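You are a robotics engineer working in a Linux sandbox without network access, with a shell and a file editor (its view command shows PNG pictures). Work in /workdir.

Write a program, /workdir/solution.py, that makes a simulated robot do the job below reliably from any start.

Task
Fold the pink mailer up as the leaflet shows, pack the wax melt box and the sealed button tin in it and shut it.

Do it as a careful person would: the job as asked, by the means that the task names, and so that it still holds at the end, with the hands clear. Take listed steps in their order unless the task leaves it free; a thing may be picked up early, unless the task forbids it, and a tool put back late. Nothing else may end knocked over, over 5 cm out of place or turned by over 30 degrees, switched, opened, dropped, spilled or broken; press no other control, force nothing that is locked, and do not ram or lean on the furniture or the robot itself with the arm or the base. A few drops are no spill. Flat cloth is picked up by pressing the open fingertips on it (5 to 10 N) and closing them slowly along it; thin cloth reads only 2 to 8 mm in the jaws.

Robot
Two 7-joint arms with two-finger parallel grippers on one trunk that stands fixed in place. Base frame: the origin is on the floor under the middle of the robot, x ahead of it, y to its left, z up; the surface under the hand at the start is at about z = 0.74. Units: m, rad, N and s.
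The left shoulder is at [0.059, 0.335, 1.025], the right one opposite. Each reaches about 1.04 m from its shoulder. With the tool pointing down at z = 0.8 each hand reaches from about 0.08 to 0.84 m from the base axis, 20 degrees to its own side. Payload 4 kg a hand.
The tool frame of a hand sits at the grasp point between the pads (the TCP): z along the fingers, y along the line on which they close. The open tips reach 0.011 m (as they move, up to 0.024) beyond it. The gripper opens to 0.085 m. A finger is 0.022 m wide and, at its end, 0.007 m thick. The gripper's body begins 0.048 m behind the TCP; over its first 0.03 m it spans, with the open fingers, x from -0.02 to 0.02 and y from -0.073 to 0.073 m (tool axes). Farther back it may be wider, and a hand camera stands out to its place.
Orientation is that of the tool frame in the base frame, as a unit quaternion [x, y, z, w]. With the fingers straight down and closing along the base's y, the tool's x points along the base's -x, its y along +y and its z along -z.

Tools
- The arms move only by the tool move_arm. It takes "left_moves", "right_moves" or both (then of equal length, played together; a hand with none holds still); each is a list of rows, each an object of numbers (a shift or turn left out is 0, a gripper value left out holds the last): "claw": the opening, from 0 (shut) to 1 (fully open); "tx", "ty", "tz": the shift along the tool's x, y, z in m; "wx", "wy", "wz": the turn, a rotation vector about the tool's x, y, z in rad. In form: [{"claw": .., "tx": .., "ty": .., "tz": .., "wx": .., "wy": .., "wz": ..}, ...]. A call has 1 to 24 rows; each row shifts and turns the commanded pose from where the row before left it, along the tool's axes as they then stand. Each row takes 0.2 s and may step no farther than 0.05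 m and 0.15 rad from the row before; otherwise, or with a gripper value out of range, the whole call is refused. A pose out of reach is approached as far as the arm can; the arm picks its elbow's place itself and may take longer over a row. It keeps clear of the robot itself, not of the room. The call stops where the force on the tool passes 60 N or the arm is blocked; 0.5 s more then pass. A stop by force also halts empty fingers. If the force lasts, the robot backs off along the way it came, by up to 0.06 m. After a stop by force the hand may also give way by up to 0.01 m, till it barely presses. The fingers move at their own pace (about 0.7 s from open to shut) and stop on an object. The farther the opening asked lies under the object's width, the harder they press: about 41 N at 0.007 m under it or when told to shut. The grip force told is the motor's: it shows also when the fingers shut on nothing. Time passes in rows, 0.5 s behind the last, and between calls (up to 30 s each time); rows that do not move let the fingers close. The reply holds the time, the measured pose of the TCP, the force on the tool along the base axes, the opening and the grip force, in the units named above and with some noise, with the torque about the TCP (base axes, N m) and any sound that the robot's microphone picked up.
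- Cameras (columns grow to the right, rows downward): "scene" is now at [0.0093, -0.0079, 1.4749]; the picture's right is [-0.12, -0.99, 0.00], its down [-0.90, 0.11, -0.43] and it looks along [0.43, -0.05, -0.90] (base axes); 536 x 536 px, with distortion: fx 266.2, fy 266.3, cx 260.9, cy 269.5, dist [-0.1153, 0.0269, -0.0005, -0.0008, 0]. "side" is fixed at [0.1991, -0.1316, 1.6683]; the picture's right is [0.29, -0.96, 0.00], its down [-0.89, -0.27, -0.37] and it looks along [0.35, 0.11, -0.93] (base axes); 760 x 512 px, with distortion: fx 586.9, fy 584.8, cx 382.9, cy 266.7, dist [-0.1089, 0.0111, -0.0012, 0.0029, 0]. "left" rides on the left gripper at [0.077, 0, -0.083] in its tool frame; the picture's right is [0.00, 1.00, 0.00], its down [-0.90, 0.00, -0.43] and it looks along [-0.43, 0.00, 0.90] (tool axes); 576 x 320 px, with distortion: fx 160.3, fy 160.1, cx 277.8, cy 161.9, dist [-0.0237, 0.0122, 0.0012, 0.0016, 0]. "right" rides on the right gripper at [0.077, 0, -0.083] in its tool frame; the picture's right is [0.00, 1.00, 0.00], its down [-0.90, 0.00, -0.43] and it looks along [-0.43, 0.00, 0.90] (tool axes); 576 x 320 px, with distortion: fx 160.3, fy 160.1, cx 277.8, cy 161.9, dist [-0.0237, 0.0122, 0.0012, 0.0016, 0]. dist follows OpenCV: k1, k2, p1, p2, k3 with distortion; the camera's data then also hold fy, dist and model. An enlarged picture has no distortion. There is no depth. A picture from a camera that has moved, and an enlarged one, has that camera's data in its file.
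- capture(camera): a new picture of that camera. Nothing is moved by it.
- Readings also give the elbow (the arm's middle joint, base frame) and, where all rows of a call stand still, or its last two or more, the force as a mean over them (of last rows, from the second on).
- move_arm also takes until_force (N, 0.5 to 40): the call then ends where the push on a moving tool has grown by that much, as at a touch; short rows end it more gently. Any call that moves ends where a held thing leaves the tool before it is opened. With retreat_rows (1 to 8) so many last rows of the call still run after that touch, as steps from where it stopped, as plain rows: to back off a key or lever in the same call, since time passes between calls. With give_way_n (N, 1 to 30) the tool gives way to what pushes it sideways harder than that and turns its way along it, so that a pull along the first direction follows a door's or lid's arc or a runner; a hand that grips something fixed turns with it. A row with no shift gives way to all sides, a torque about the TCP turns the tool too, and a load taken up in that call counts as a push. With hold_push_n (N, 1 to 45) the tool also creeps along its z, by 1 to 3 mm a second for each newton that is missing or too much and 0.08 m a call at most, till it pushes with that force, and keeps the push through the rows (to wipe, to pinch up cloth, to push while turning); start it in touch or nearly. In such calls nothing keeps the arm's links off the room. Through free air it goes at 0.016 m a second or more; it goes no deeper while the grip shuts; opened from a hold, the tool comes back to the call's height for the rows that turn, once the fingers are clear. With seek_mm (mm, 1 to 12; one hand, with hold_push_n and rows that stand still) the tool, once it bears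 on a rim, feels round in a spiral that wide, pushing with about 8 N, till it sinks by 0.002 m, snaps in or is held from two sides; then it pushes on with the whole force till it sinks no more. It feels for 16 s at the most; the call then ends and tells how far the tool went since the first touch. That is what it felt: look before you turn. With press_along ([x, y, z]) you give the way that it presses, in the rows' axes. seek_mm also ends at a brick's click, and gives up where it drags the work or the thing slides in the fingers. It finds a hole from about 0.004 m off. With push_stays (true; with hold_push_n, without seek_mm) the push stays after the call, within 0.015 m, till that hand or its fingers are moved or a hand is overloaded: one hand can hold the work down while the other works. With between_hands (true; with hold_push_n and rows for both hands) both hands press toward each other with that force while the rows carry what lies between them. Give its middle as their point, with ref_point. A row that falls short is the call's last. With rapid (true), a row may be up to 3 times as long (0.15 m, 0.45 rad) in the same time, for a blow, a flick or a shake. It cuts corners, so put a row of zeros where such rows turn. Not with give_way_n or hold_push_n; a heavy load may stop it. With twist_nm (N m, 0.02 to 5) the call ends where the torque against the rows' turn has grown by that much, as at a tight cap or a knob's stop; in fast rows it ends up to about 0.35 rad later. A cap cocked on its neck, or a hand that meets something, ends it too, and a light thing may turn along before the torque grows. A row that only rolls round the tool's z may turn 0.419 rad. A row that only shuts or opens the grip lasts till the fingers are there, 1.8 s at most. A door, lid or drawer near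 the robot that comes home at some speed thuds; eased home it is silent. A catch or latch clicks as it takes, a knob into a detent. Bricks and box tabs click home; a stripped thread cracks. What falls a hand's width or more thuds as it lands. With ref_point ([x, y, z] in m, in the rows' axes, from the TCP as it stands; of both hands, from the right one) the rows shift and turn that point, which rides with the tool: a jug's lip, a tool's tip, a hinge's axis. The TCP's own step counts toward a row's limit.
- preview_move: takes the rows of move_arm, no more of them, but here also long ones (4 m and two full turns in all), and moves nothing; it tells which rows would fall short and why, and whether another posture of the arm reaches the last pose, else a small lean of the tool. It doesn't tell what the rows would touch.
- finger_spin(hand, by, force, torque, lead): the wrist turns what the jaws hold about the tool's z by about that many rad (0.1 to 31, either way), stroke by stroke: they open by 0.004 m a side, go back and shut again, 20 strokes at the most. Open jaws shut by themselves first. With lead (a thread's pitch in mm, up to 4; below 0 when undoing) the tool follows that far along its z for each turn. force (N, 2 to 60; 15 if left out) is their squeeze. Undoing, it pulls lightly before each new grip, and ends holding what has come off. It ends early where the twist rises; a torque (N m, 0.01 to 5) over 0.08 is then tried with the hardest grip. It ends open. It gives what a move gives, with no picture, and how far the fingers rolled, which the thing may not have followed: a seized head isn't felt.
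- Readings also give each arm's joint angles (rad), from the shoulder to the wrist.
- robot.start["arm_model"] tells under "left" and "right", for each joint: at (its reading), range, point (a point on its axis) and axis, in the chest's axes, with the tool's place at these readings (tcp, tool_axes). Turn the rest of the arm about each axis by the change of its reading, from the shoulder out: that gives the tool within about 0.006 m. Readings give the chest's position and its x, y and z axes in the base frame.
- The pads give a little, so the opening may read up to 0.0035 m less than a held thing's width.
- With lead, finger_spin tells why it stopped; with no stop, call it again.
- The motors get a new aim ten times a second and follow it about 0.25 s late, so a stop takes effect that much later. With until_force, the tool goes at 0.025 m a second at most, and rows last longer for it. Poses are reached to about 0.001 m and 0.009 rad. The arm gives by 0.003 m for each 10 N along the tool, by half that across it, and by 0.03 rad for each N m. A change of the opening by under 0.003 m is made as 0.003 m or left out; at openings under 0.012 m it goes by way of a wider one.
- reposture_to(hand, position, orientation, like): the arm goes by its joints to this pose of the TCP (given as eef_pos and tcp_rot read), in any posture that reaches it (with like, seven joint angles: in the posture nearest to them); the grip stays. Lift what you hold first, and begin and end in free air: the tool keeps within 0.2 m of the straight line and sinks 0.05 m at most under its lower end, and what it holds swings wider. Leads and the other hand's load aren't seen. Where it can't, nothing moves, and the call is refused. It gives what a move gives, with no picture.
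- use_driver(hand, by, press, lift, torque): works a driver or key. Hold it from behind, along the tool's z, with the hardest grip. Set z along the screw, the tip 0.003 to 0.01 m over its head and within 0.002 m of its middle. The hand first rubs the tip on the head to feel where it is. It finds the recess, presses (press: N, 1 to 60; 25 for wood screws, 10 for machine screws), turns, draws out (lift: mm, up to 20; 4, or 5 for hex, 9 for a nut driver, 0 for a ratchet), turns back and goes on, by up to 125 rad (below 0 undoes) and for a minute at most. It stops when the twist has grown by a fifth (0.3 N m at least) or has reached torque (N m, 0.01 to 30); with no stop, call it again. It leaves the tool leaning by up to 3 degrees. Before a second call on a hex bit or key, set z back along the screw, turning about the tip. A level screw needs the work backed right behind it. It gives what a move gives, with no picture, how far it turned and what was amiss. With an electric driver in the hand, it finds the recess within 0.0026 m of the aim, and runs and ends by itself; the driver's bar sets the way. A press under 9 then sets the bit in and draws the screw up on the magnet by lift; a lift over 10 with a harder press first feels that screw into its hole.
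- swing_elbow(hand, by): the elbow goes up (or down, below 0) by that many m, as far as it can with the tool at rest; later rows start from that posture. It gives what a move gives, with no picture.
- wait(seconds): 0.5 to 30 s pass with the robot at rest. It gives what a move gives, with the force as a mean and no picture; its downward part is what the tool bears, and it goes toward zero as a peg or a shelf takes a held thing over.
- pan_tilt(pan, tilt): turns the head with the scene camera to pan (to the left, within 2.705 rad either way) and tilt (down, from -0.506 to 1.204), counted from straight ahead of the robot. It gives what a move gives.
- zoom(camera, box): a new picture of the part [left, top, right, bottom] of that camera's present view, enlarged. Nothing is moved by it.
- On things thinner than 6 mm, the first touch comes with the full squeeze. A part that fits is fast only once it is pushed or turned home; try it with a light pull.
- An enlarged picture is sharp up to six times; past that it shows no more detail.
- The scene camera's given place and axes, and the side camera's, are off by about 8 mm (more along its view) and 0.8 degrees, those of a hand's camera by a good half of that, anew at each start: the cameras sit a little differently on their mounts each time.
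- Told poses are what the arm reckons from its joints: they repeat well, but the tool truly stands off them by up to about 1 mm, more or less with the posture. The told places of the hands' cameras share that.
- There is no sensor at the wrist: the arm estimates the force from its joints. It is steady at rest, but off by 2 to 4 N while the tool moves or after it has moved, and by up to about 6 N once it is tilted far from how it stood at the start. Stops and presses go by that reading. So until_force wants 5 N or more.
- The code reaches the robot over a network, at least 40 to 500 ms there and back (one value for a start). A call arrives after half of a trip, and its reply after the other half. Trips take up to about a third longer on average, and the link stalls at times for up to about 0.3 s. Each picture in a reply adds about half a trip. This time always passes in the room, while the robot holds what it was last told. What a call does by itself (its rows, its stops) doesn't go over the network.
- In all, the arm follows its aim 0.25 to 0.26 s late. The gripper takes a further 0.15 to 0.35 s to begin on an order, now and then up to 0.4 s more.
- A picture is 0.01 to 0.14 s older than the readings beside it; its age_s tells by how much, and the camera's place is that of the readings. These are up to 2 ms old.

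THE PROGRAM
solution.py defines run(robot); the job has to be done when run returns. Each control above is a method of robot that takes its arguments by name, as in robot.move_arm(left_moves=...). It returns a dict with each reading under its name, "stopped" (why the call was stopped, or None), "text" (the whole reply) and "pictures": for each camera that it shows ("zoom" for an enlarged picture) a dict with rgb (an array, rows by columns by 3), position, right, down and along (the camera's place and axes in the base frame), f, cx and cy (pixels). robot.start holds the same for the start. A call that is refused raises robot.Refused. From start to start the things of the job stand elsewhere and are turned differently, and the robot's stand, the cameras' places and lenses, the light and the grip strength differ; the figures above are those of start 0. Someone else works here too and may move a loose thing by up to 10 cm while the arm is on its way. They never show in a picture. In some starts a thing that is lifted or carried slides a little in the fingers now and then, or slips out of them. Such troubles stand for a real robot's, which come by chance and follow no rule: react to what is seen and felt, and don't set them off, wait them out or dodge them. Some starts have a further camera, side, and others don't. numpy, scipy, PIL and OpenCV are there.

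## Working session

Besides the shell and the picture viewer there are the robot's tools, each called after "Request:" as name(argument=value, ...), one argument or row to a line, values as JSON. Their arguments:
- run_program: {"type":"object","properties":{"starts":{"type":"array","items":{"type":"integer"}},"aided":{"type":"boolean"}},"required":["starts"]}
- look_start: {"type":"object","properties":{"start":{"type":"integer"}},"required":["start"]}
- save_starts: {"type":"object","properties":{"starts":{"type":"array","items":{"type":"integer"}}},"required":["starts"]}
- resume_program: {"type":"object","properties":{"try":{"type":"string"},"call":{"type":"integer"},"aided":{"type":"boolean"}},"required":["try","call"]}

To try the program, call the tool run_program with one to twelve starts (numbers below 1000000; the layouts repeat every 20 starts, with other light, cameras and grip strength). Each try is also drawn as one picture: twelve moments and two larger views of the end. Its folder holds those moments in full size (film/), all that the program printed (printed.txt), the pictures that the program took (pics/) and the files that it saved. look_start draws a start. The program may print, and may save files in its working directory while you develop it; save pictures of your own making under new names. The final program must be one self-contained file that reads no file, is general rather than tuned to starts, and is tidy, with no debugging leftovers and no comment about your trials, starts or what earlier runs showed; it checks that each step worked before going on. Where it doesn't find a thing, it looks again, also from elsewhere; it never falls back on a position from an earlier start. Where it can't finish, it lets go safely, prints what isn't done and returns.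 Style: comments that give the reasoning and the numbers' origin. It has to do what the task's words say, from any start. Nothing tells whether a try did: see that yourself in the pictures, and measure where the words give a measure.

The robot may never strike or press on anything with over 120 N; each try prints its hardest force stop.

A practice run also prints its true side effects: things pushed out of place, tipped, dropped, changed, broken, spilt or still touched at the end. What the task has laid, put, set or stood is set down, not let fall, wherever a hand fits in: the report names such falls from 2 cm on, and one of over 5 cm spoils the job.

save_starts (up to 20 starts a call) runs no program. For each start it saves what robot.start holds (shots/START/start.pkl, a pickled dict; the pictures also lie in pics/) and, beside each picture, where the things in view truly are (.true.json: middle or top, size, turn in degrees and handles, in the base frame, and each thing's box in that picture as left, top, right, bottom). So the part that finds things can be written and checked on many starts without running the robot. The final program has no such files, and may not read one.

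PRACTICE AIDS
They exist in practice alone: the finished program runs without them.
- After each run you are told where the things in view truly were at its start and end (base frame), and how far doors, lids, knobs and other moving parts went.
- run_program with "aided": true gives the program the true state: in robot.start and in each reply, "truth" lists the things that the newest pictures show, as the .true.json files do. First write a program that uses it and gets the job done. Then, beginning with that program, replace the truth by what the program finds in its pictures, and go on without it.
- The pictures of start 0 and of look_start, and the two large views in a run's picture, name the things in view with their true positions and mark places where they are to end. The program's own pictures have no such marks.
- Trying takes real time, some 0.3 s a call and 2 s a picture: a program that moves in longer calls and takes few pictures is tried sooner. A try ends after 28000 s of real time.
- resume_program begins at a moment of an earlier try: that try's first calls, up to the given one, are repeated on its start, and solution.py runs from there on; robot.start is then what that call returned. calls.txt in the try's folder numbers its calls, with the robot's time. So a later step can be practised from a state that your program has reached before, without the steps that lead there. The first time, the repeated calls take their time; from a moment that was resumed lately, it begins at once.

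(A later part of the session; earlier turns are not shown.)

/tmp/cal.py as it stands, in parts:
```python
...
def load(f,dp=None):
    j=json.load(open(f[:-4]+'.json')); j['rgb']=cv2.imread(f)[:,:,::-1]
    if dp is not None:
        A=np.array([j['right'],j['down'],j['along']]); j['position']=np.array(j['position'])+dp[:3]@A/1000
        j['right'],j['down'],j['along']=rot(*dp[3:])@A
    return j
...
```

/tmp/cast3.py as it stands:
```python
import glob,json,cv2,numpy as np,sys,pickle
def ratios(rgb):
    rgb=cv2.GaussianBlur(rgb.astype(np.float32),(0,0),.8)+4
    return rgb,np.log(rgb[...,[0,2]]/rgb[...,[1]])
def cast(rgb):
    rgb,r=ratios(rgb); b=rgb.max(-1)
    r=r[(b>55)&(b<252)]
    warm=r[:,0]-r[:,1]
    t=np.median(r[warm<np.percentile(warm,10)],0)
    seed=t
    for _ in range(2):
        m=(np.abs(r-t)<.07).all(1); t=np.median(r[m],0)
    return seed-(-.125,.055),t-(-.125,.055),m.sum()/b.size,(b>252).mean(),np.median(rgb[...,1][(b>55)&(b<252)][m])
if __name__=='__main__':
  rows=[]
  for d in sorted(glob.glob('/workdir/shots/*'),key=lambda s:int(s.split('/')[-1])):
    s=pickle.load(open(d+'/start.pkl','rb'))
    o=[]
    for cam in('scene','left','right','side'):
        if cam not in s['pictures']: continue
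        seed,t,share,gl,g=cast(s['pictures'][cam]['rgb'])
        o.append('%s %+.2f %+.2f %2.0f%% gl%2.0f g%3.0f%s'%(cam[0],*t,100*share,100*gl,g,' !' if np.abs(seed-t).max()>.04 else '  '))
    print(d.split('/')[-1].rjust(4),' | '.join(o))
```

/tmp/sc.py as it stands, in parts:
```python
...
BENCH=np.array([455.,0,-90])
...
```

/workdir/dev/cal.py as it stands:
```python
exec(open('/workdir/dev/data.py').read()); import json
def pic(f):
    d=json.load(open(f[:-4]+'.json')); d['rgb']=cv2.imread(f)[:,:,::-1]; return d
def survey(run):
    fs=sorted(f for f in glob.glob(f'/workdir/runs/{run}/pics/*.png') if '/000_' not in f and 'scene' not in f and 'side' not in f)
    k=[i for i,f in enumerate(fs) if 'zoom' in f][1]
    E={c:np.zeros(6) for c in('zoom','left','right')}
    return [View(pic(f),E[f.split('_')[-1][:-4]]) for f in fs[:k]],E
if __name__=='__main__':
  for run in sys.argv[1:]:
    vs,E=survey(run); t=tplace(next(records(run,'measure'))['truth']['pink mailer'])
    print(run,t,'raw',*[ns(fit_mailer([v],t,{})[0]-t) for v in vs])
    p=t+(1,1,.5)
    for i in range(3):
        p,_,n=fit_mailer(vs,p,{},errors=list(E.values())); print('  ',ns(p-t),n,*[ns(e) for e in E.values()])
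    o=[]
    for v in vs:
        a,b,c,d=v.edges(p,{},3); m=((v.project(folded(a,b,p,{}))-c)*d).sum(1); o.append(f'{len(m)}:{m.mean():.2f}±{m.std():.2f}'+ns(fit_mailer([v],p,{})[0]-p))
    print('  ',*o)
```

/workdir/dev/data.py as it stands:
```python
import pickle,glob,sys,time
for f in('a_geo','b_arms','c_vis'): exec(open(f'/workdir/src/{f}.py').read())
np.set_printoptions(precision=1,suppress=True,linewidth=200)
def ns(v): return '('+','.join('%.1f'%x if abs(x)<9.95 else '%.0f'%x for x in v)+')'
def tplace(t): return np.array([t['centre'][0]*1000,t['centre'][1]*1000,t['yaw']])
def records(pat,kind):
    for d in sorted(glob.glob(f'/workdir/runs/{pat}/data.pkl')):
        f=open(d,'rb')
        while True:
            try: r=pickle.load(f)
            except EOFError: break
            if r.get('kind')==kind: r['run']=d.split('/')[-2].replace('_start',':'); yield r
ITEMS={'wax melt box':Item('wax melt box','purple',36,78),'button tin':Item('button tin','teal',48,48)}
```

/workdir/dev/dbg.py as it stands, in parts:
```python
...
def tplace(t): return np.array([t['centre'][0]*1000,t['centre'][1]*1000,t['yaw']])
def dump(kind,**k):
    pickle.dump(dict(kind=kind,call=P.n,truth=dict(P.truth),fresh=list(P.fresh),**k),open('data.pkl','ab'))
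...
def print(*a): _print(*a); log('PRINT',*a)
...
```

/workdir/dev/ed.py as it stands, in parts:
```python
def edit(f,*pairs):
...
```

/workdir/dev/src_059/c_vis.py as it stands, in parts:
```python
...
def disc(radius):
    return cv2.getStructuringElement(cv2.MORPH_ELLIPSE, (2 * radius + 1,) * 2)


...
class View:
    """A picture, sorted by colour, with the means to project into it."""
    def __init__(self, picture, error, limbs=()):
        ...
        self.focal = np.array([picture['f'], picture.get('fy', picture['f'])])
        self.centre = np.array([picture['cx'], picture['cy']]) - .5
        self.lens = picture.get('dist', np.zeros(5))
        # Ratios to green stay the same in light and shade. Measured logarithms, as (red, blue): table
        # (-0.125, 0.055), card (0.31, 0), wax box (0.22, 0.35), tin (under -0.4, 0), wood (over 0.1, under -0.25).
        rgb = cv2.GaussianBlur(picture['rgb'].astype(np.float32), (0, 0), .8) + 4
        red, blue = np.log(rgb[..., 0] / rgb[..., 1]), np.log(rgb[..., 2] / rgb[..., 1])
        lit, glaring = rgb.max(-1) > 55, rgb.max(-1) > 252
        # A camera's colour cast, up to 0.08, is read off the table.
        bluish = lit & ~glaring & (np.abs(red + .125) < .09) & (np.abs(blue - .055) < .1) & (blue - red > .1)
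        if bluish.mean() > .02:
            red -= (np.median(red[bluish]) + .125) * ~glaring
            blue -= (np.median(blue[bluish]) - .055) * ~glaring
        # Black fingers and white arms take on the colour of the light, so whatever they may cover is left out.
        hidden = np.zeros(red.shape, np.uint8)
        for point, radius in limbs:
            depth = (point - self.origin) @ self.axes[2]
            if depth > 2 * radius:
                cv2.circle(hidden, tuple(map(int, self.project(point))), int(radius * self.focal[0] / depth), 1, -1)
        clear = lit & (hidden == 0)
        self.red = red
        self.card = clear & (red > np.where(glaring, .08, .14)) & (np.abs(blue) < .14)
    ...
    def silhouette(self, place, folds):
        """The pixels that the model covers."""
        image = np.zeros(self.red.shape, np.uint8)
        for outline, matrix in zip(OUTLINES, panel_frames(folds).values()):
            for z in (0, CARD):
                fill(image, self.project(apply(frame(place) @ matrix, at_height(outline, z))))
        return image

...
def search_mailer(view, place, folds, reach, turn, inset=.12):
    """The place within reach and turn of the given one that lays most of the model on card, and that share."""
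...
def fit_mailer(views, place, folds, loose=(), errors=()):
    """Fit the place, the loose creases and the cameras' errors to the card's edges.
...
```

Request:
save_starts(
  starts=[2080,2081,2082,2083,2084,2085,2086,2087,2088,2089,2090,2091,2092,2093,2094,2095,2096,2097,2098,2099],
)

```text
shots/2080: start.pkl, pics/000_scene.true.json, pics/000_right.true.json, pics/000_left.true.json, pics/000_side.true.json
shots/2081: start.pkl, pics/000_scene.true.json, pics/000_right.true.json, pics/000_left.true.json, pics/000_side.true.json
shots/2082: start.pkl, pics/000_scene.true.json, pics/000_right.true.json, pics/000_left.true.json, pics/000_side.true.json
shots/2083: start.pkl, pics/000_scene.true.json, pics/000_right.true.json, pics/000_left.true.json, pics/000_side.true.json
shots/2084: start.pkl, pics/000_scene.true.json, pics/000_right.true.json, pics/000_left.true.json, pics/000_side.true.json
shots/2085: start.pkl, pics/000_scene.true.json, pics/000_right.true.json, pics/000_left.true.json, pics/000_side.true.json
shots/2086: start.pkl, pics/000_scene.true.json, pics/000_right.true.json, pics/000_left.true.json, pics/000_side.true.json
shots/2087: start.pkl, pics/000_scene.true.json, pics/000_right.true.json, pics/000_left.true.json, pics/000_side.true.json
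shots/2088: start.pkl, pics/000_scene.true.json, pics/000_right.true.json, pics/000_left.true.json, pics/000_side.true.json
shots/2089: start.pkl, pics/000_scene.true.json, pics/000_right.true.json, pics/000_left.true.json, pics/000_side.true.json
shots/2090: start.pkl, pics/000_scene.true.json, pics/000_right.true.json, pics/000_left.true.json, pics/000_side.true.json
shots/2091: start.pkl, pics/000_scene.true.json, pics/000_right.true.json, pics/000_left.true.json, pics/000_side.true.json
shots/2092: start.pkl, pics/000_scene.true.json, pics/000_right.true.json, pics/000_left.true.json, pics/000_side.true.json
shots/2093: start.pkl, pics/000_scene.true.json, pics/000_right.true.json, pics/000_left.true.json, pics/000_side.true.json
shots/2094: start.pkl, pics/000_scene.true.json, pics/000_right.true.json, pics/000_left.true.json, pics/000_side.true.json
shots/2095: start.pkl, pics/000_scene.true.json, pics/000_right.true.json, pics/000_left.true.json, pics/000_side.true.json
shots/2096: start.pkl, pics/000_scene.true.json, pics/000_right.true.json, pics/000_left.true.json, pics/000_side.true.json
shots/2097: start.pkl, pics/000_scene.true.json, pics/000_right.true.json, pics/000_left.true.json, pics/000_side.true.json
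shots/2098: start.pkl, pics/000_scene.true.json, pics/000_right.true.json, pics/000_left.true.json, pics/000_side.true.json
shots/2099: start.pkl, pics/000_scene.true.json, pics/000_right.true.json, pics/000_left.true.json, pics/000_side.true.json
```

```bash
cd /workdir; cat > /tmp/cast4.py <<'E'
import sys; sys.path.insert(0,'/tmp')
from cast3 import *
rows=[]
for d in sorted(glob.glob('/workdir/shots/*'),key=lambda s:int(s.split('/')[-1])):
    s=pickle.load(open(d+'/start.pkl','rb'))
    for cam in('scene','left','right'):
        im=s['pictures'][cam]['rgb']
        seed,t,share,gl,g=cast(im)
        f=im.astype(np.float32)
        noise=np.median(np.abs(f-cv2.GaussianBlur(f,(0,0),1.2)))
        lap=np.percentile(np.abs(cv2.Laplacian(cv2.GaussianBlur(f[...,1],(0,0),.6),-1)),99.5)
        rows.append((int(d.split('/')[-1]),cam,t[0],t[1],share,gl,g,np.abs(seed-t).max(),noise,lap))
pickle.dump(rows,open('/tmp/casts.pkl','wb'))
def show(title,key,n=6):
    print(title)
    for r in sorted(rows,key=key)[:n]: print('  %4d %-5s %+.2f %+.2f share %.2f glare %.2f g %3.0f seed %.2f noise %.1f lap %.0f'%r)
show('warm',lambda r:-r[2]);show('cool',lambda r:r[2]);show('blue',lambda r:-r[3],4);show('yellow',lambda r:r[3],4)
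show('share',lambda r:r[4],4);show('glare',lambda r:-r[5],8);show('dark',lambda r:r[6],4);show('seed',lambda r:-r[7],4);show('noise',lambda r:-r[8],4);show('blur',lambda r:r[9],4)
E
python3 /tmp/cast4.py
```

```text
warm
  2052 scene +0.15 -0.09 share 0.29 glare 0.31 g 165 seed 0.06 noise 1.5 lap 74
  2038 right +0.09 -0.03 share 0.32 glare 0.00 g 158 seed 0.01 noise 1.9 lap 54
  2078 scene +0.08 -0.07 share 0.13 glare 0.01 g 156 seed 0.01 noise 1.8 lap 52
  2079 left  +0.08 -0.05 share 0.29 glare 0.00 g 183 seed 0.01 noise 1.1 lap 27
  2047 right +0.08 -0.05 share 0.23 glare 0.16 g 185 seed 0.01 noise 1.2 lap 72
  2070 left  +0.08 -0.10 share 0.34 glare 0.10 g 189 seed 0.01 noise 1.5 lap 60
cool
  2077 scene -0.10 +0.06 share 0.11 glare 0.02 g 193 seed 0.00 noise 2.1 lap 87
  2042 left  -0.08 +0.08 share 0.11 glare 0.35 g 194 seed 0.01 noise 1.3 lap 68
  2060 left  -0.08 +0.04 share 0.28 glare 0.02 g 199 seed 0.01 noise 2.2 lap 76
  2065 left  -0.07 +0.05 share 0.37 glare 0.01 g 180 seed 0.01 noise 2.2 lap 58
    14 left  -0.07 +0.03 share 0.30 glare 0.01 g 188 seed 0.01 noise 1.1 lap 42
    15 left  -0.07 +0.07 share 0.36 glare 0.00 g 191 seed 0.01 noise 2.0 lap 68
blue
  2012 right -0.03 +0.10 share 0.24 glare 0.03 g 184 seed 0.01 noise 1.6 lap 61
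  2089 left  -0.06 +0.08 share 0.31 glare 0.00 g 154 seed 0.01 noise 1.0 lap 47
    15 scene -0.07 +0.08 share 0.06 glare 0.04 g 203 seed 0.01 noise 2.1 lap 76
  2042 left  -0.08 +0.08 share 0.11 glare 0.35 g 194 seed 0.01 noise 1.3 lap 68
yellow
  2070 left  +0.08 -0.10 share 0.34 glare 0.10 g 189 seed 0.01 noise 1.5 lap 60
  2052 scene +0.15 -0.09 share 0.29 glare 0.31 g 165 seed 0.06 noise 1.5 lap 74
  2020 right +0.06 -0.08 share 0.24 glare 0.10 g 183 seed 0.01 noise 1.3 lap 33
    10 left  +0.05 -0.07 share 0.34 glare 0.25 g 213 seed 0.01 noise 1.0 lap 56
share
    15 scene -0.07 +0.08 share 0.06 glare 0.04 g 203 seed 0.01 noise 2.1 lap 76
  2017 scene -0.05 +0.02 share 0.06 glare 0.05 g 193 seed 0.01 noise 1.9 lap 64
  2088 scene +0.02 -0.00 share 0.06 glare 0.23 g 226 seed 0.00 noise 1.6 lap 70
  2037 scene -0.01 -0.02 share 0.07 glare 0.00 g 167 seed 0.01 noise 1.0 lap 50
glare
  2055 right -0.04 +0.03 share 0.09 glare 0.52 g 203 seed 0.01 noise 1.7 lap 65
  2046 right +0.06 -0.03 share 0.08 glare 0.51 g 216 seed 0.01 noise 2.0 lap 73
  2032 right -0.01 +0.03 share 0.14 glare 0.50 g 197 seed 0.01 noise 1.6 lap 69
    30 left  +0.04 -0.05 share 0.22 glare 0.44 g 231 seed 0.01 noise 1.6 lap 38
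  2024 right +0.03 -0.04 share 0.12 glare 0.39 g 217 seed 0.01 noise 2.1 lap 87
  2025 right +0.01 -0.00 share 0.28 glare 0.39 g 217 seed 0.01 noise 1.5 lap 44
    16 right +0.01 +0.01 share 0.23 glare 0.38 g 214 seed 0.01 noise 1.3 lap 59
  2042 left  -0.08 +0.08 share 0.11 glare 0.35 g 194 seed 0.01 noise 1.3 lap 68
dark
  2080 right -0.01 -0.01 share 0.26 glare 0.00 g  98 seed 0.01 noise 1.3 lap 37
  2074 right +0.05 -0.04 share 0.30 glare 0.00 g 136 seed 0.01 noise 0.9 lap 29
  2076 right -0.00 -0.01 share 0.25 glare 0.00 g 136 seed 0.01 noise 0.9 lap 33
  2038 scene -0.03 +0.01 share 0.13 glare 0.00 g 137 seed 0.00 noise 1.8 lap 40
seed
  2052 scene +0.15 -0.09 share 0.29 glare 0.31 g 165 seed 0.06 noise 1.5 lap 74
    39 left  -0.05 +0.05 share 0.37 glare 0.03 g 180 seed 0.02 noise 0.8 lap 28
  2057 left  -0.03 +0.02 share 0.31 glare 0.00 g 148 seed 0.02 noise 2.1 lap 60
  2059 left  +0.01 -0.04 share 0.39 glare 0.02 g 163 seed 0.02 noise 1.7 lap 76
noise
     1 scene +0.02 -0.01 share 0.09 glare 0.02 g 185 seed 0.00 noise 2.9 lap 85
  2030 scene +0.01 -0.01 share 0.09 glare 0.02 g 181 seed 0.00 noise 2.7 lap 88
  2056 scene +0.02 -0.03 share 0.10 glare 0.03 g 182 seed 0.00 noise 2.7 lap 87
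  2096 scene +0.02 +0.01 share 0.08 glare 0.00 g 178 seed 0.00 noise 2.6 lap 77
blur
  2091 right +0.01 -0.01 share 0.28 glare 0.00 g 149 seed 0.01 noise 1.0 lap 23
  2002 left  -0.03 +0.04 share 0.35 glare 0.00 g 157 seed 0.01 noise 1.2 lap 23
  2057 right -0.01 +0.01 share 0.18 glare 0.00 g 147 seed 0.01 noise 1.6 lap 26
    35 left  +0.03 -0.05 share 0.14 glare 0.00 g 168 seed 0.01 noise 1.4 lap 27
```

```bash
cd /workdir; cat > /tmp/m.py <<'E'
import cv2,numpy as np
L=lambda s,c:cv2.imread(f'/workdir/shots/{s}/pics/000_{c}.png')
a=np.hstack([cv2.resize(L(s,'scene'),(384,384)) for s in(2052,2088,2077)])
b=np.vstack([np.hstack([L(2055,'right'),L(2046,'right')]),np.hstack([L(2080,'right'),L(2032,'right')])])
cv2.imwrite('/workdir/dev/v.png',np.vstack([a,b]))
E
python3 /tmp/m.py
```

```text
(no output)
```

View /workdir/dev/v.png

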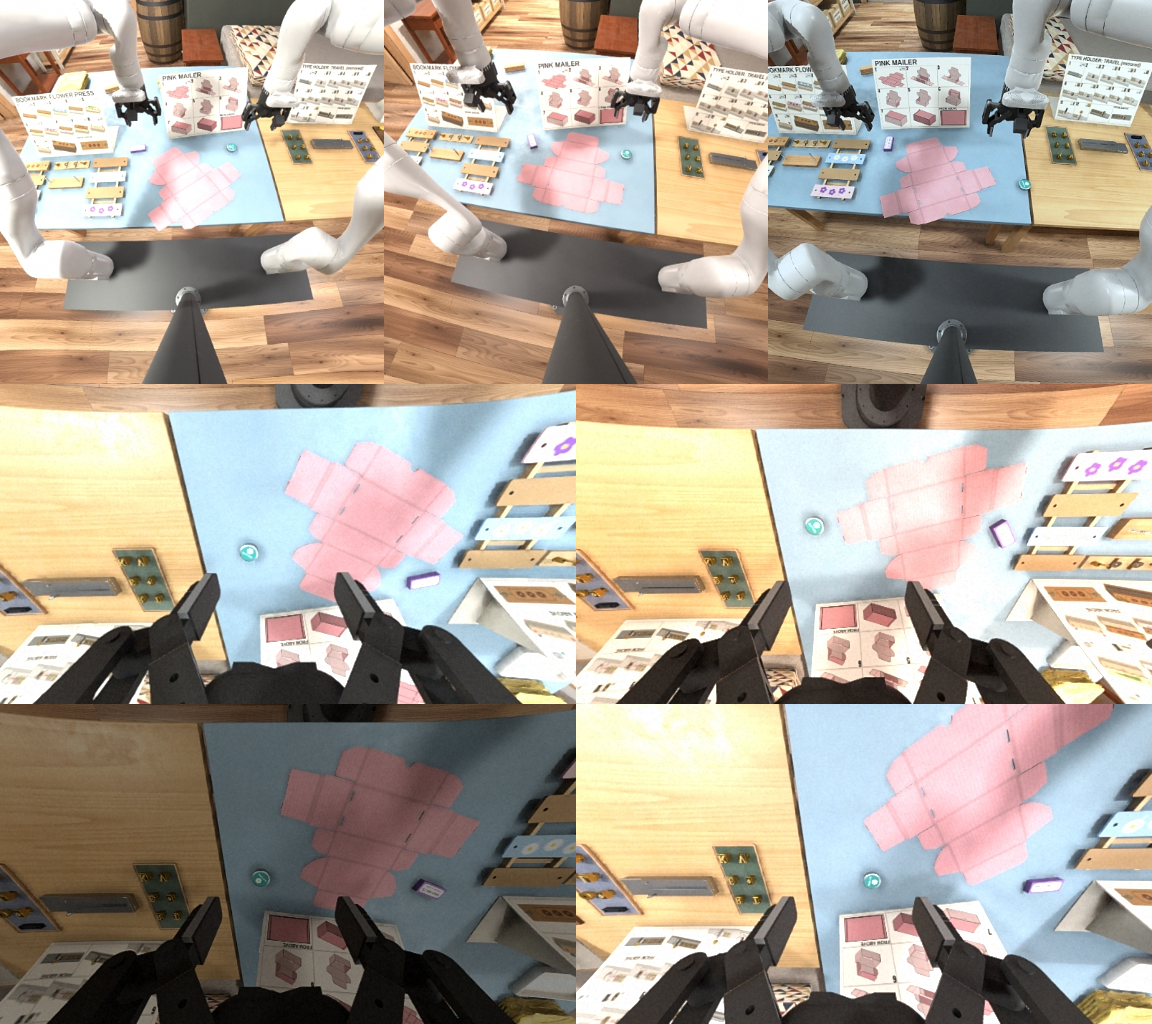

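```bash
cd /workdir; cat > /tmp/cast5.py <<'E'
import glob,json,cv2,numpy as np,sys,pickle,collections,os
cv2.setNumThreads(1)
def prep(rgb):
    rgb=cv2.GaussianBlur(rgb.astype(np.float32),(0,0),.8)+4
    rgb=rgb[::2,::2]
    red,blue=np.log(rgb[...,0]/rgb[...,1]),np.log(rgb[...,2]/rgb[...,1])
    m=rgb.max(-1)
    return red,blue,m>55,m>252
def old(red,blue,lit,gl):
    b=lit&~gl&(np.abs(red+.125)<.09)&(np.abs(blue-.055)<.1)&(blue-red>.1)
    return (np.median(red[b])+.125,np.median(blue[b])-.055) if b.mean()>.02 else (0,0)
def new(red,blue,lit,gl,q=90,w=.07):
    cool=blue-red
    top=lit&(cool>np.percentile(cool[lit],q))
    b=lit&~gl&(np.abs(red-np.median(red[top]))<w)&(np.abs(blue-np.median(blue[top]))<w)
    return (np.median(red[b])+.125,np.median(blue[b])-.055) if b.mean()>.01 else (0,0)
def new95(*a): return new(*a,q=94,w=.08)
M=[old,new,new95]
res=collections.defaultdict(list)
runs=sorted(glob.glob('/workdir/runs/05[0-9]*'))+sorted(glob.glob('/workdir/runs/04[7-9]*'))
for d in runs:
    for f in sorted(glob.glob(d+'/pics/*.png')):
        cam=f.split('_')[-1][:-4]
        if cam=='side': continue
        cam={'zoom':'scene'}.get(cam,cam)
        p=prep(cv2.imread(f)[:,:,::-1])
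        res[d.split('start')[-1],cam].append((f,[m(*p) for m in M],p[3].mean()))
pickle.dump(dict(res),open('/tmp/res.pkl','wb'))
for k,m in enumerate(M):
    dev=[]
    for key,v in res.items():
        ref=np.median([x[1][1] for x in v],0)
        dev+=[(np.abs(np.subtract(x[1][k],ref)).max(),x[0][14:],np.round(x[1][k],2),np.round(ref,2),round(x[2],2)) for x in v]
    dev.sort(key=lambda x:-x[0]); a=np.array([x[0] for x in dev])
    print(m.__name__,len(a),'>.02',(a>.02).sum(),'>.04',(a>.04).sum(),'>.08',(a>.08).sum())
    if k: 
        for x in dev[:10]: print('  ',x)
E
timeout 560 python3 /tmp/cast5.py
```

```text
old 4355 >.02 123 >.04 120 >.08 19
new 4355 >.02 0 >.04 0 >.08 0
   (np.float32(0.01564914), '047_start14/pics/271_right.png', array([-0.06,  0.02], dtype=float32), array([-0.07,  0.03], dtype=float32), np.float64(0.0))
   (np.float32(0.014690161), '048_start27/pics/031_zoom.png', array([-0.01,  0.02], dtype=float32), array([-0.03,  0.03], dtype=float32), np.float64(0.01))
   (np.float32(0.014643386), '048_start27/pics/030_zoom.png', array([-0.01,  0.02], dtype=float32), array([-0.03,  0.03], dtype=float32), np.float64(0.01))
   (np.float32(0.01457648), '057_start27/pics/031_zoom.png', array([-0.01,  0.02], dtype=float32), array([-0.03,  0.03], dtype=float32), np.float64(0.01))
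   (np.float32(0.014450222), '057_start27/pics/030_zoom.png', array([-0.01,  0.02], dtype=float32), array([-0.03,  0.03], dtype=float32), np.float64(0.01))
   (np.float32(0.014256746), '048_start27/pics/005_scene.png', array([-0.01,  0.02], dtype=float32), array([-0.03,  0.03], dtype=float32), np.float64(0.04))
   (np.float32(0.014110878), '057_start27/pics/005_scene.png', array([-0.01,  0.02], dtype=float32), array([-0.03,  0.03], dtype=float32), np.float64(0.04))
   (np.float32(0.014086962), '048_start27/pics/326_right.png', array([-0.01,  0.03], dtype=float32), array([-0.02,  0.03], dtype=float32), np.float64(0.0))
   (np.float32(0.013806254), '048_start27/pics/050_zoom.png', array([-0.01,  0.02], dtype=float32), array([-0.03,  0.03], dtype=float32), np.float64(0.01))
   (np.float32(0.013784066), '048_start27/pics/283_zoom.png', array([-0.01,  0.02], dtype=float32), array([-0.03,  0.03], dtype=float32), np.float64(0.01))
new95 4355 >.02 0 >.04 0 >.08 0
   (np.float32(0.015672937), '047_start14/pics/271_right.png', array([-0.06,  0.02], dtype=float32), array([-0.07,  0.03], dtype=float32), np.float64(0.0))
   (np.float32(0.014914244), '048_start27/pics/031_zoom.png', array([-0.01,  0.02], dtype=float32), array([-0.03,  0.03], dtype=float32), np.float64(0.01))
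   (np.float32(0.014844313), '048_start27/pics/030_zoom.png', array([-0.01,  0.02], dtype=float32), array([-0.03,  0.03], dtype=float32), np.float64(0.01))
   (np.float32(0.014710709), '057_start27/pics/031_zoom.png', array([-0.01,  0.02], dtype=float32), array([-0.03,  0.03], dtype=float32), np.float64(0.01))
   (np.float32(0.014588922), '057_start27/pics/030_zoom.png', array([-0.01,  0.02], dtype=float32), array([-0.03,  0.03], dtype=float32), np.float64(0.01))
   (np.float32(0.014249444), '048_start27/pics/005_scene.png', array([-0.01,  0.02], dtype=float32), array([-0.03,  0.03], dtype=float32), np.float64(0.04))
   (np.float32(0.014149532), '048_start27/pics/326_right.png', array([-0.01,  0.03], dtype=float32), array([-0.02,  0.03], dtype=float32), np.float64(0.0))
   (np.float32(0.014091462), '057_start27/pics/005_scene.png', array([-0.01,  0.02], dtype=float32), array([-0.03,  0.03], dtype=float32), np.float64(0.04))
   (np.float32(0.01398018), '048_start27/pics/050_zoom.png', array([-0.01,  0.02], dtype=float32), array([-0.03,  0.03], dtype=float32), np.float64(0.01))
   (np.float32(0.013969988), '048_start27/pics/283_zoom.png', array([-0.01,  0.02], dtype=float32), array([-0.03,  0.03], dtype=float32), np.float64(0.01))
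```

```bash
cd /workdir; python3 - <<'E'
exec(open('/workdir/dev/ed.py').read())
edit('src/c_vis.py',("""        # A camera's colour cast, up to 0.08, is read off the table.
        bluish = lit & ~glaring & (np.abs(red + .125) < .09) & (np.abs(blue - .055) < .1) & (blue - red > .1)
        if bluish.mean() > .02:
            red -= (np.median(red[bluish]) + .125) * ~glaring
            blue -= (np.median(blue[bluish]) - .055) * ~glaring
""","""        # A camera's colour cast is read off the table: nothing else that is as large in the picture is as blue.
        bluest = lit & (blue - red >= np.percentile((blue - red)[lit], 92))
        bare = ~glaring & (np.abs(red - np.median(red[bluest])) < .07) & (np.abs(blue - np.median(blue[bluest])) < .07)
        if (bare & lit).mean() > .01:
            red -= (np.median(red[bare & lit]) + .125) * ~glaring
            blue -= (np.median(blue[bare & lit]) - .055) * ~glaring
"""))
E
cat > /tmp/cls.py <<'E'
import json,sys
exec(open('/workdir/dev/data.py').read())
def load(f):
    j=json.load(open(f[:-4]+'.json')); j['rgb']=cv2.imread(f)[:,:,::-1]; return j
def cls(f):
    j=load(f); v=View(j,np.zeros(6))
    o=np.full(v.red.shape+(3,),90,np.uint8)
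    o[v.vote<0]=(0,0,0); o[v.table]=(200,120,0); o[v.card]=(120,120,255); o[v.colours['teal']]=(0,255,0); o[v.colours['purple']]=(255,0,200)
    im=np.hstack([j['rgb'][:,:,::-1],o])
    return cv2.resize(im,(int(im.shape[1]*260/im.shape[0]),260),interpolation=cv2.INTER_AREA)
if __name__=='__main__':
    S=lambda s,c:f'/workdir/shots/{s}/pics/000_{c}.png'
    rows=[np.hstack([cls(S(2052,'scene')),cls(S(2088,'scene'))])]+[cls(f) for f in(S(2046,'right'),S(2055,'right'),S(2080,'right'),'/workdir/runs/059_start847/pics/157_right.png')]
    W=max(r.shape[1] for r in rows)
    cv2.imwrite('/workdir/dev/v.png',np.vstack([np.pad(r,((0,0),(0,W-r.shape[1]),(0,0))) for r in rows]))
E
python3 /tmp/cls.py && echo ok
```

```text
ok
```

View /workdir/dev/v.png

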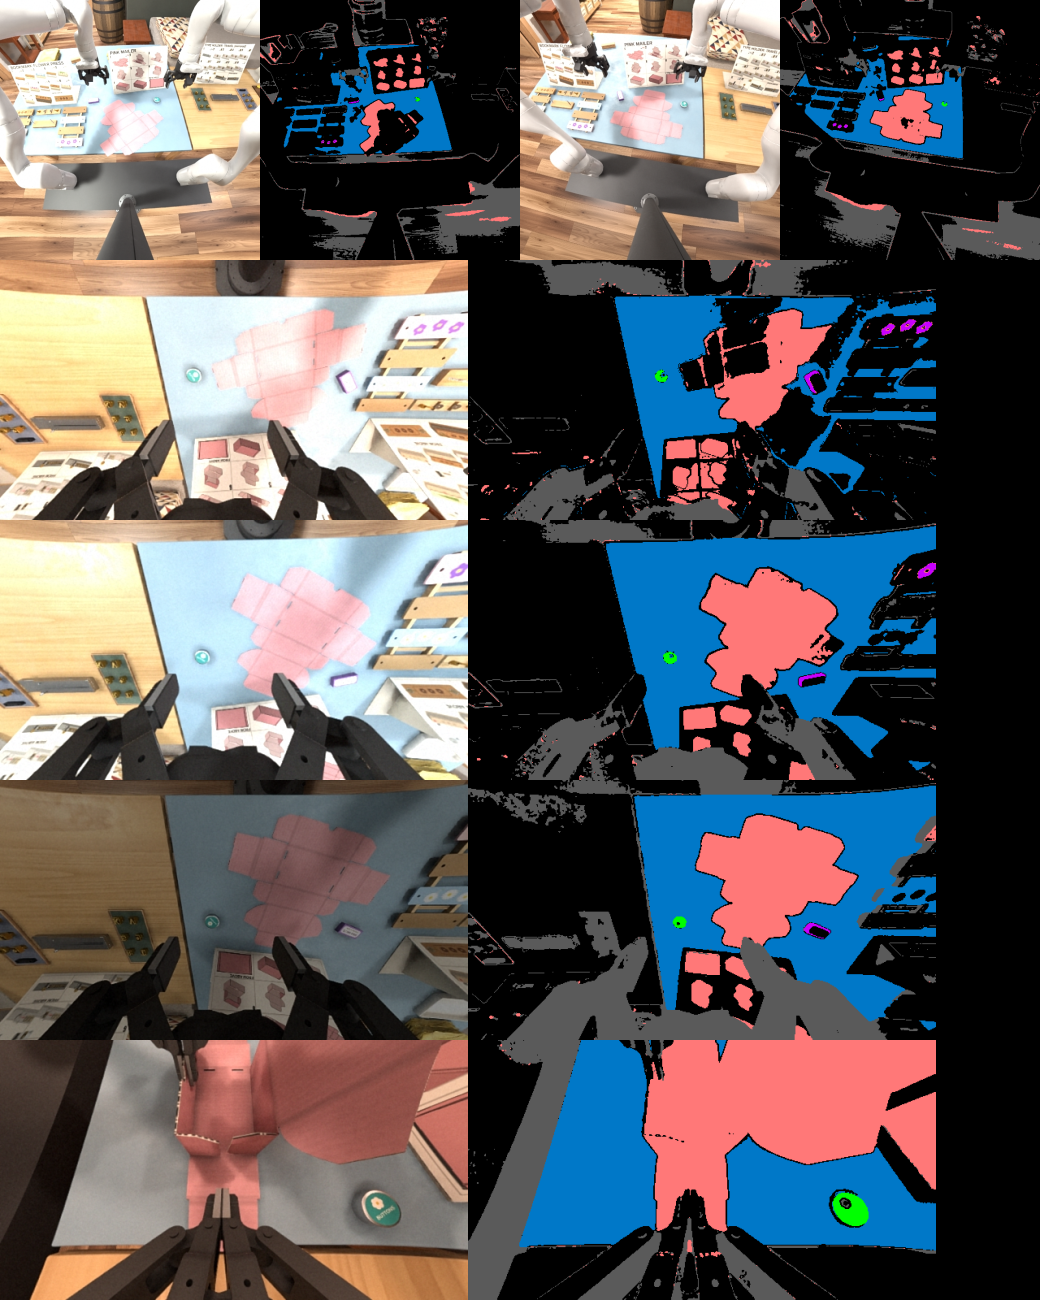

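```bash
cd /workdir; cat > /tmp/gl.py <<'E'
import sys; sys.path.insert(0,'/tmp')
from cls import *
for s,c in((2052,'scene'),(2088,'scene'),(2046,'right'),(2055,'right'),(30,'left'),(2042,'left'),(2047,'right')):
    f=f'/workdir/shots/{s}/pics/000_{c}.png'
    j=load(f); v=View(j,np.zeros(6))
    T=json.load(open(f[:-4]+'.true.json'))
    if s==2052: print(str(T)[:700])
    T=T if isinstance(T,list) else T.get('things',T)
    m=[t for t in T if 'mailer' in t['name'] and 'yaw' in t][0]
    pl=tplace(m)
    best=search_mailer(v,BENCH,{},260,180,inset=.5)
    print(s,c,'truth',pl,'search',best)
E
python3 /tmp/gl.py; cat /tmp/sc.py | head -30
```

```text
{'time_s': 0.0, 'things': [{'name': 'pink mailer', 'centre': [0.364, -0.053, 0.741], 'size': [0.186, 0.105, 0.003], 'yaw': -56.0, 'tilt': 0, 'foot_top_z': [0.74, 0.743], 'box': [241, 244, 308, 300]}, {'name': 'wax melt box', 'centre': [0.627, 0.231, 0.748], 'size': [0.078, 0.036, 0.017], 'yaw': 97.0, 'tilt': 0, 'foot_top_z': [0.74, 0.757], 'box': [182, 201, 204, 215]}, {'name': 'pink mailer inside', 'top': [0.367, -0.051, 0.743], 'size': [0.142, 0.078], 'yaw': -56.0}, {'name': 'sealed button tin', 'centre': [0.611, -0.244, 0.748], 'size': [0.048, 0.048, 0.017], 'yaw': -10.0, 'tilt': 0, 'foot_top_z': [0.74, 0.757], 'box': [316, 199, 330, 213]}, {'name': 'pink mailer tuck flap', 'centre': [0.5
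import sys,json
sys.argv=['x']
exec(open('/workdir/dev/data.py').read())
from multiprocessing import Pool
BENCH=np.array([455.,0,-90])
def f(d):
    fs=[x for x in sorted(glob.glob(d+'/pics/*_scene.png')) if not x.split('/')[-1].startswith('000')]
    if not fs: return None
    j=json.load(open(fs[0][:-4]+'.json')); j['rgb']=cv2.imread(fs[0])[:,:,::-1]
    v=View(j,np.zeros(6)); p,s=search_mailer(v,BENCH,{},260,180)
    q,s2=search_mailer(v,BENCH,{},260,180,.5); q=search_mailer(v,q,{},20,8)[0]
    n=int(d.split('start')[1]); T=[t for f in glob.glob(f'/workdir/shots/{n%20}/pics/*.true.json') for t in json.load(open(f))['things'] if t['name']=='pink mailer'][0]
    e=q-tplace(T); e[2]=wrap(e[2]); e0=p-tplace(T); e0[2]=wrap(e0[2])
    return f'{n}:{s2:.2f}{ns(e)}'+('' if np.allclose(e,e0) else '<-'+ns(e0))
ds={int(d.split('start')[1]):d for d in sorted(glob.glob('/workdir/runs/04[4-9]_*')+glob.glob('/workdir/runs/057_*'))}
with Pool(8) as p: print(*[r for r in p.map(f,list(ds.values())) if r])Traceback (most recent call last):
  File "/tmp/gl.py", line 11, in <module>
    best=search_mailer(v,BENCH,{},260,180,inset=.5)
                         ^^^^^
NameError: name 'BENCH' is not defined
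```

```bash
cd /workdir; cat > /tmp/gl.py <<'E'
import sys; sys.path.insert(0,'/tmp')
from cls import *
for s,c in((2052,'scene'),(2046,'right'),(2055,'right'),(30,'left'),(2042,'left'),(2047,'right')):
    f=f'/workdir/shots/{s}/pics/000_{c}.png'
    j=load(f); v=View(j,np.zeros(6))
    T=[t for g in glob.glob(f'/workdir/shots/{s}/pics/*.true.json') for t in json.load(open(g))['things'] if t['name']=='pink mailer'][0]
    pl=fit_mailer([v],tplace(T),{})[0]
    sil=v.silhouette(pl,{})
    rgb=cv2.GaussianBlur(j['rgb'].astype(np.float32),(0,0),.8)
    card=cv2.erode(sil,disc(6))>0; ring=(cv2.dilate(sil,disc(16))>0)&(cv2.dilate(sil,disc(7))==0)
    print(s,c)
    for nm,m in(('card',card),('table',ring)):
        px=rgb[m]; o=[]
        for lo,hi in((150,200),(200,215),(215,225),(225,233),(233,240),(240,246),(246,251),(251,256)):
            k=(px[:,1]>=lo)&(px[:,1]<hi)
            if k.mean()>.01: o.append('%d%%:%s±%.0f'%(100*k.mean(),'/'.join('%d'%x for x in np.median(px[k],0)),np.median(np.abs((px[k,0]-px[k,1])-np.median(px[k,0]-px[k,1])))*1.5))
        print('  ',nm,*o)
E
python3 /tmp/gl.py
```

```text
2052 scene
   card 7%:253/190/193±4 7%:254/207/211±5 5%:254/220/224±4 5%:254/229/234±3 8%:254/237/241±2 16%:254/243/248±2 17%:254/248/252±2 31%:254/254/254±1
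   table 29%:164/179/181±3 2%:180/205/217±2 1%:189/219/235±3 1%:198/228/245±3 1%:204/236/251±3 5%:209/244/254±1 14%:213/248/254±1 27%:224/254/254±10
2046 right
   card 28%:253/191/185±8 15%:254/206/201±6 7%:254/219/214±4 7%:253/229/224±3 10%:254/236/231±2 12%:254/243/238±2 11%:254/248/243±2 5%:254/252/248±1
   table 16%:168/181/184±2 3%:195/207/212±2 2%:205/220/225±2 2%:214/229/235±2 2%:220/235/242±1 4%:227/244/251±1 10%:231/249/253±1 50%:244/253/254±10
2055 right
   card 53%:252/189/196±4 12%:254/207/217±7 12%:254/220/230±3 15%:254/229/240±3 3%:254/234/246±2
   table 13%:152/182/198±3 4%:176/207/227±2 3%:186/220/241±2 7%:193/229/252±2 11%:199/237/253±1 18%:203/242/254±1 12%:209/249/254±1 15%:214/253/254±2
30 left
   card 11%:253/184/174±7 8%:254/208/198±6 11%:253/221/211±3 19%:254/230/220±3 41%:254/236/226±2 6%:254/241/231±1
   table 23%:165/181/180±2 14%:189/206/206±1 3%:200/221/221±1 5%:208/229/230±1 15%:215/237/238±1 12%:220/241/243±2 5%:229/248/248±2 11%:234/253/253±3
2042 left
   card 63%:228/177/193±2 15%:253/208/227±5 17%:254/220/239±3 2%:254/226/245±1
   table 39%:151/179/205±4 7%:167/207/237±1 14%:178/219/250±1 13%:186/230/254±1 9%:189/234/254±1 3%:195/241/254±1
2047 right
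   card 92%:253/172/165±3
   table 81%:171/179/181±1
```

```bash
cd /workdir; cat dev/tw.py; echo ------; cat dev/ti2.py; echo -----; cat /tmp/cal.py; echo ----; cat dev/mk.py; ls dev; grep -n "kind" dev/*.py | head
```

```text
"""tw.py PAT STEPWORD "dict(ranges)" : replay measures with other ranges"""
exec(open('/workdir/dev/data.py').read()); exec(open('/workdir/src/d_job.py').read())
def short(k): return k.replace('right ','R').replace('left ','L').replace('front ear','fe').replace('back ear','be')
last=None
for r in records(sys.argv[1],'measure'):
    if not r['ranges'] or sys.argv[2] not in r['step']: continue
    j=Job.__new__(Job); j.arms=type('A',(),{})(); j.place,j.folds=r['before'][0].copy(),dict(r['before'][1]); j.holder=r['holder']; vs=[View(*a) for a in r['views']]; it=iter(vs[1:])
    j.scene_view=lambda:vs[0]; j.hand_view=lambda s:next(it); t0=time.time(); e=''; R=r['ranges']; R=eval(sys.argv[3])
    try: j.measure([0]*(len(vs)-1),**R)
    except Failed as x: e=x
    T=r['truth']; d=j.place-tplace(T['pink mailer']); d[2]=wrap(d[2])
    if r['run']!=last: last=r['run']; print('\n'+last,end=' ')
    print(r['call'],ns(d),*[f"{short(k)}={j.folds[k]:.0f}"+(f"/{T[k]['now']:.0f}" if k in r['fresh'] else '') for k in R],e,'%.0fs'%(time.time()-t0),end='; ')
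------
exec(open('dev/data.py').read()); E={}
for r in records(sys.argv[1],'item'):
    it=ITEMS[r['name']]; f=it.find(View(*r['view']),*r['args']); t=tplace(r['truth'][it.name]); cam='hand' if r['view'][0]['rgb'].shape[0]==320 else 'head'
    e=99 if f is None else np.linalg.norm((f-t)[:2]); E.setdefault((it.name,cam),[]).append(e)
    if e>3.5: print(r['run'],r['call'],it.name,cam,'%.1f'%e)
for k,v in E.items(): print(k,len(v),np.percentile(v,[50,90,99]))
-----
import os; os.environ['OMP_NUM_THREADS']=os.environ['OPENBLAS_NUM_THREADS']='1'
import sys,json
mode=sys.argv[1]; sys.argv=['x']
exec(open('/workdir/dev/data.py').read()); cv2.setNumThreads(1)
from multiprocessing import Pool
BENCH=np.array([455.,0,-90])
def load(f,dp=None):
    j=json.load(open(f[:-4]+'.json')); j['rgb']=cv2.imread(f)[:,:,::-1]
    if dp is not None:
        A=np.array([j['right'],j['down'],j['along']]); j['position']=np.array(j['position'])+dp[:3]@A/1000
        j['right'],j['down'],j['along']=rot(*dp[3:])@A
    return j
def f(a):
    d,seed=a; rng=np.random.default_rng(seed+hash(d[-2:])%1000*10); dp=rng.normal(size=6)*(6,6,13,.6,.6,.6)*(seed>0)
    fs=[x for x in sorted(glob.glob(d+'/pics/*.png')) if not x.split('/')[-1].startswith('000')]
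    E={k:np.zeros(6) for k in('scene','left','right')}
    W=View(load(fs[0],dp),E['scene']); q,s=search_mailer(W,BENCH,{},260,180,.5); q=search_mailer(W,q,{},20,8)[0]
    kind=lambda f:f.split('_')[-1][:-4]
    V=[View(load(f,dp if kind(f)=='zoom' else None),E[kind(f).replace('zoom','scene')]) for f in fs[1:9]]
    n=int(d.split('start')[1]); T=tplace([t for f in glob.glob(f'/workdir/shots/{n%20}/pics/*.true.json') for t in json.load(open(f))['things'] if t['name']=='pink mailer'][0])
    pl=[fit_mailer([v],q,{})[0] for v in(V[0],V[-1])]; place=pl[0]; e0=place-T; e0[2]=wrap(e0[2])
    if mode=='hand': place=np.median([search_mailer(v,place,{},40,0)[0] for v in V[1:-1]],0)
    for _ in range(2): place,_,sup=fit_mailer(V[:-1],place,{},errors=list(E.values()))
    e=place-T; e[2]=wrap(e[2]); lp,_,ls=fit_mailer([V[-1]],place,{}); es=lp-T; mv=[fit_mailer([V[-1]],place+m,{}) for m in ((8,0,0),(0,30,0),(50,50,0),(70,0,0))]; miss=sum(m[2]>=120 and np.abs(m[0]-place-k).max()<3 for m,k in zip(mv,((8,0,0),(0,30,0),(50,50,0),(70,0,0)))); es[2]=wrap(es[2])
    return n,seed,np.hypot(*e0[:2]),np.hypot(*e[:2]),np.hypot(*es[:2]),sup,np.abs(lp-place).max(),ls,miss
ds={int(d.split('start')[1]):d for d in sorted(glob.glob('/workdir/runs/04[7-9]_*')+glob.glob('/workdir/runs/057_*'))}
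with Pool(os.cpu_count()) as p: R=np.array(p.map(f,[(d,s) for d in ds.values() for s in (0,2)]))
print(len(R),'e0 max',R[:,2].max(),'final',np.percentile(R[:,3],[50,90,100]),'scene',np.percentile(R[:,4],[50,90,100]),'sup',R[:,5].min(),'mv',R[:,6].max())
print(R[(R[:,3]>2.5)|(R[:,4]>2.5)|(R[:,5]<600)|(R[:,6]>2)])
print('last support',np.sort(R[:,7])[:6],np.median(R[:,7]),'moves missed',R[:,8].sum())
----
"""mk.py final | [trust=1] [last=N | n=STEPS] [state=RUN:STEP,RUN:STEP] [watch=A[,B]] [once=1]"""
import sys,glob
o=dict(a.split('=') if '=' in a else (a,1) for a in sys.argv[1:])
s=''.join(open(f).read() for f in sorted(glob.glob('/workdir/src/*.py')))
if 'final' not in o:
    st={}
    for x in filter(None,o.get('state','').split(',')):
        run,i=x.split(':'); d='/workdir/runs/'+(run.replace('_','_start') if 'start' not in run else run)
        l=[l for l in open(d+'/log.txt') if l.startswith(i+' ') or l.startswith('end')][0]; print(d,l.strip())
        st[float(l.split()[-1][:-1])]=open(f'{d}/state_{i}.txt').read()
    assert len(st)==len(list(filter(None,o.get('state','').split(','))))
    s+=open('/workdir/dev/dbg.py').read().replace('__TRUST__',o.get('trust','0')).replace('__STATE__',repr(st)).replace('__LAST__',o.get('last','None')).replace('__N__',o.get('n','None')).replace('__WATCH__','['+o.get('watch','')+']').replace('__TRIES__',o.get('once','0'))
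if 'hook' in o: s+=open('/workdir/dev/'+o['hook']+'.py').read()
open('/workdir/solution.py','w').write(s); compile(s,'s','exec')
cal.py
cam.py
col.py
core.py
ctl.py
data.py
dbg.py
design.py
e1.py
ed.py
f.py
final_059.py
geo.py
h_back.py
h_back.txt
h_blank.py
h_both.py
h_nudge.py
h_shut.py
ik.py
iv.py
k2.py
kin.py
lib0.py
m_scene.png
mk.py
mk.sh
mont.py
n_box.pkl
n_packed.pkl
n_wings.pkl
ov.py
ov2.py
p.sh
probe.py
rect.png
rect.py
rep.py
s_back.pkl
s_ears.pkl
s_flap.pkl
s_pack.pkl
s_steady.pkl
s_wings.pkl
scan.py
sim.py
src_046
src_047
src_049
src_057
src_059
steps.py
summ.py
t0.py
t1.py
t2.py
ti.py
ti2.py
tm.py
top.py
tw.py
v.png
v1.py
v2.py
v3.py
v4.py
v5.py
v6.py
vb.sh
vis.py
wm.py
dev/data.py:6:def records(pat,kind):
dev/data.py:12:            if r.get('kind')==kind: r['run']=d.split('/')[-2].replace('_start',':'); yield r
dev/dbg.py:23:            if name=='move_arm': pickle.dump(dict(kind='move',call=s.n,step=STEPN[0],args=k,q0=s.q,q1={h:r[h+'_joint angles'] for h in('left','right')},stop=r['stopped'],short='out of reach' in r['text'],t=s.t,F={h:r[h+'_ft_force'] for h in('left','right')},w={h:r[h+'_opening'] for h in('left','right')}),open('data.pkl','ab'))
dev/dbg.py:47:def dump(kind,**k):
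dev/dbg.py:48:    pickle.dump(dict(kind=kind,call=P.n,truth=dict(P.truth),fresh=list(P.fresh),**k),open('data.pkl','ab'))
```

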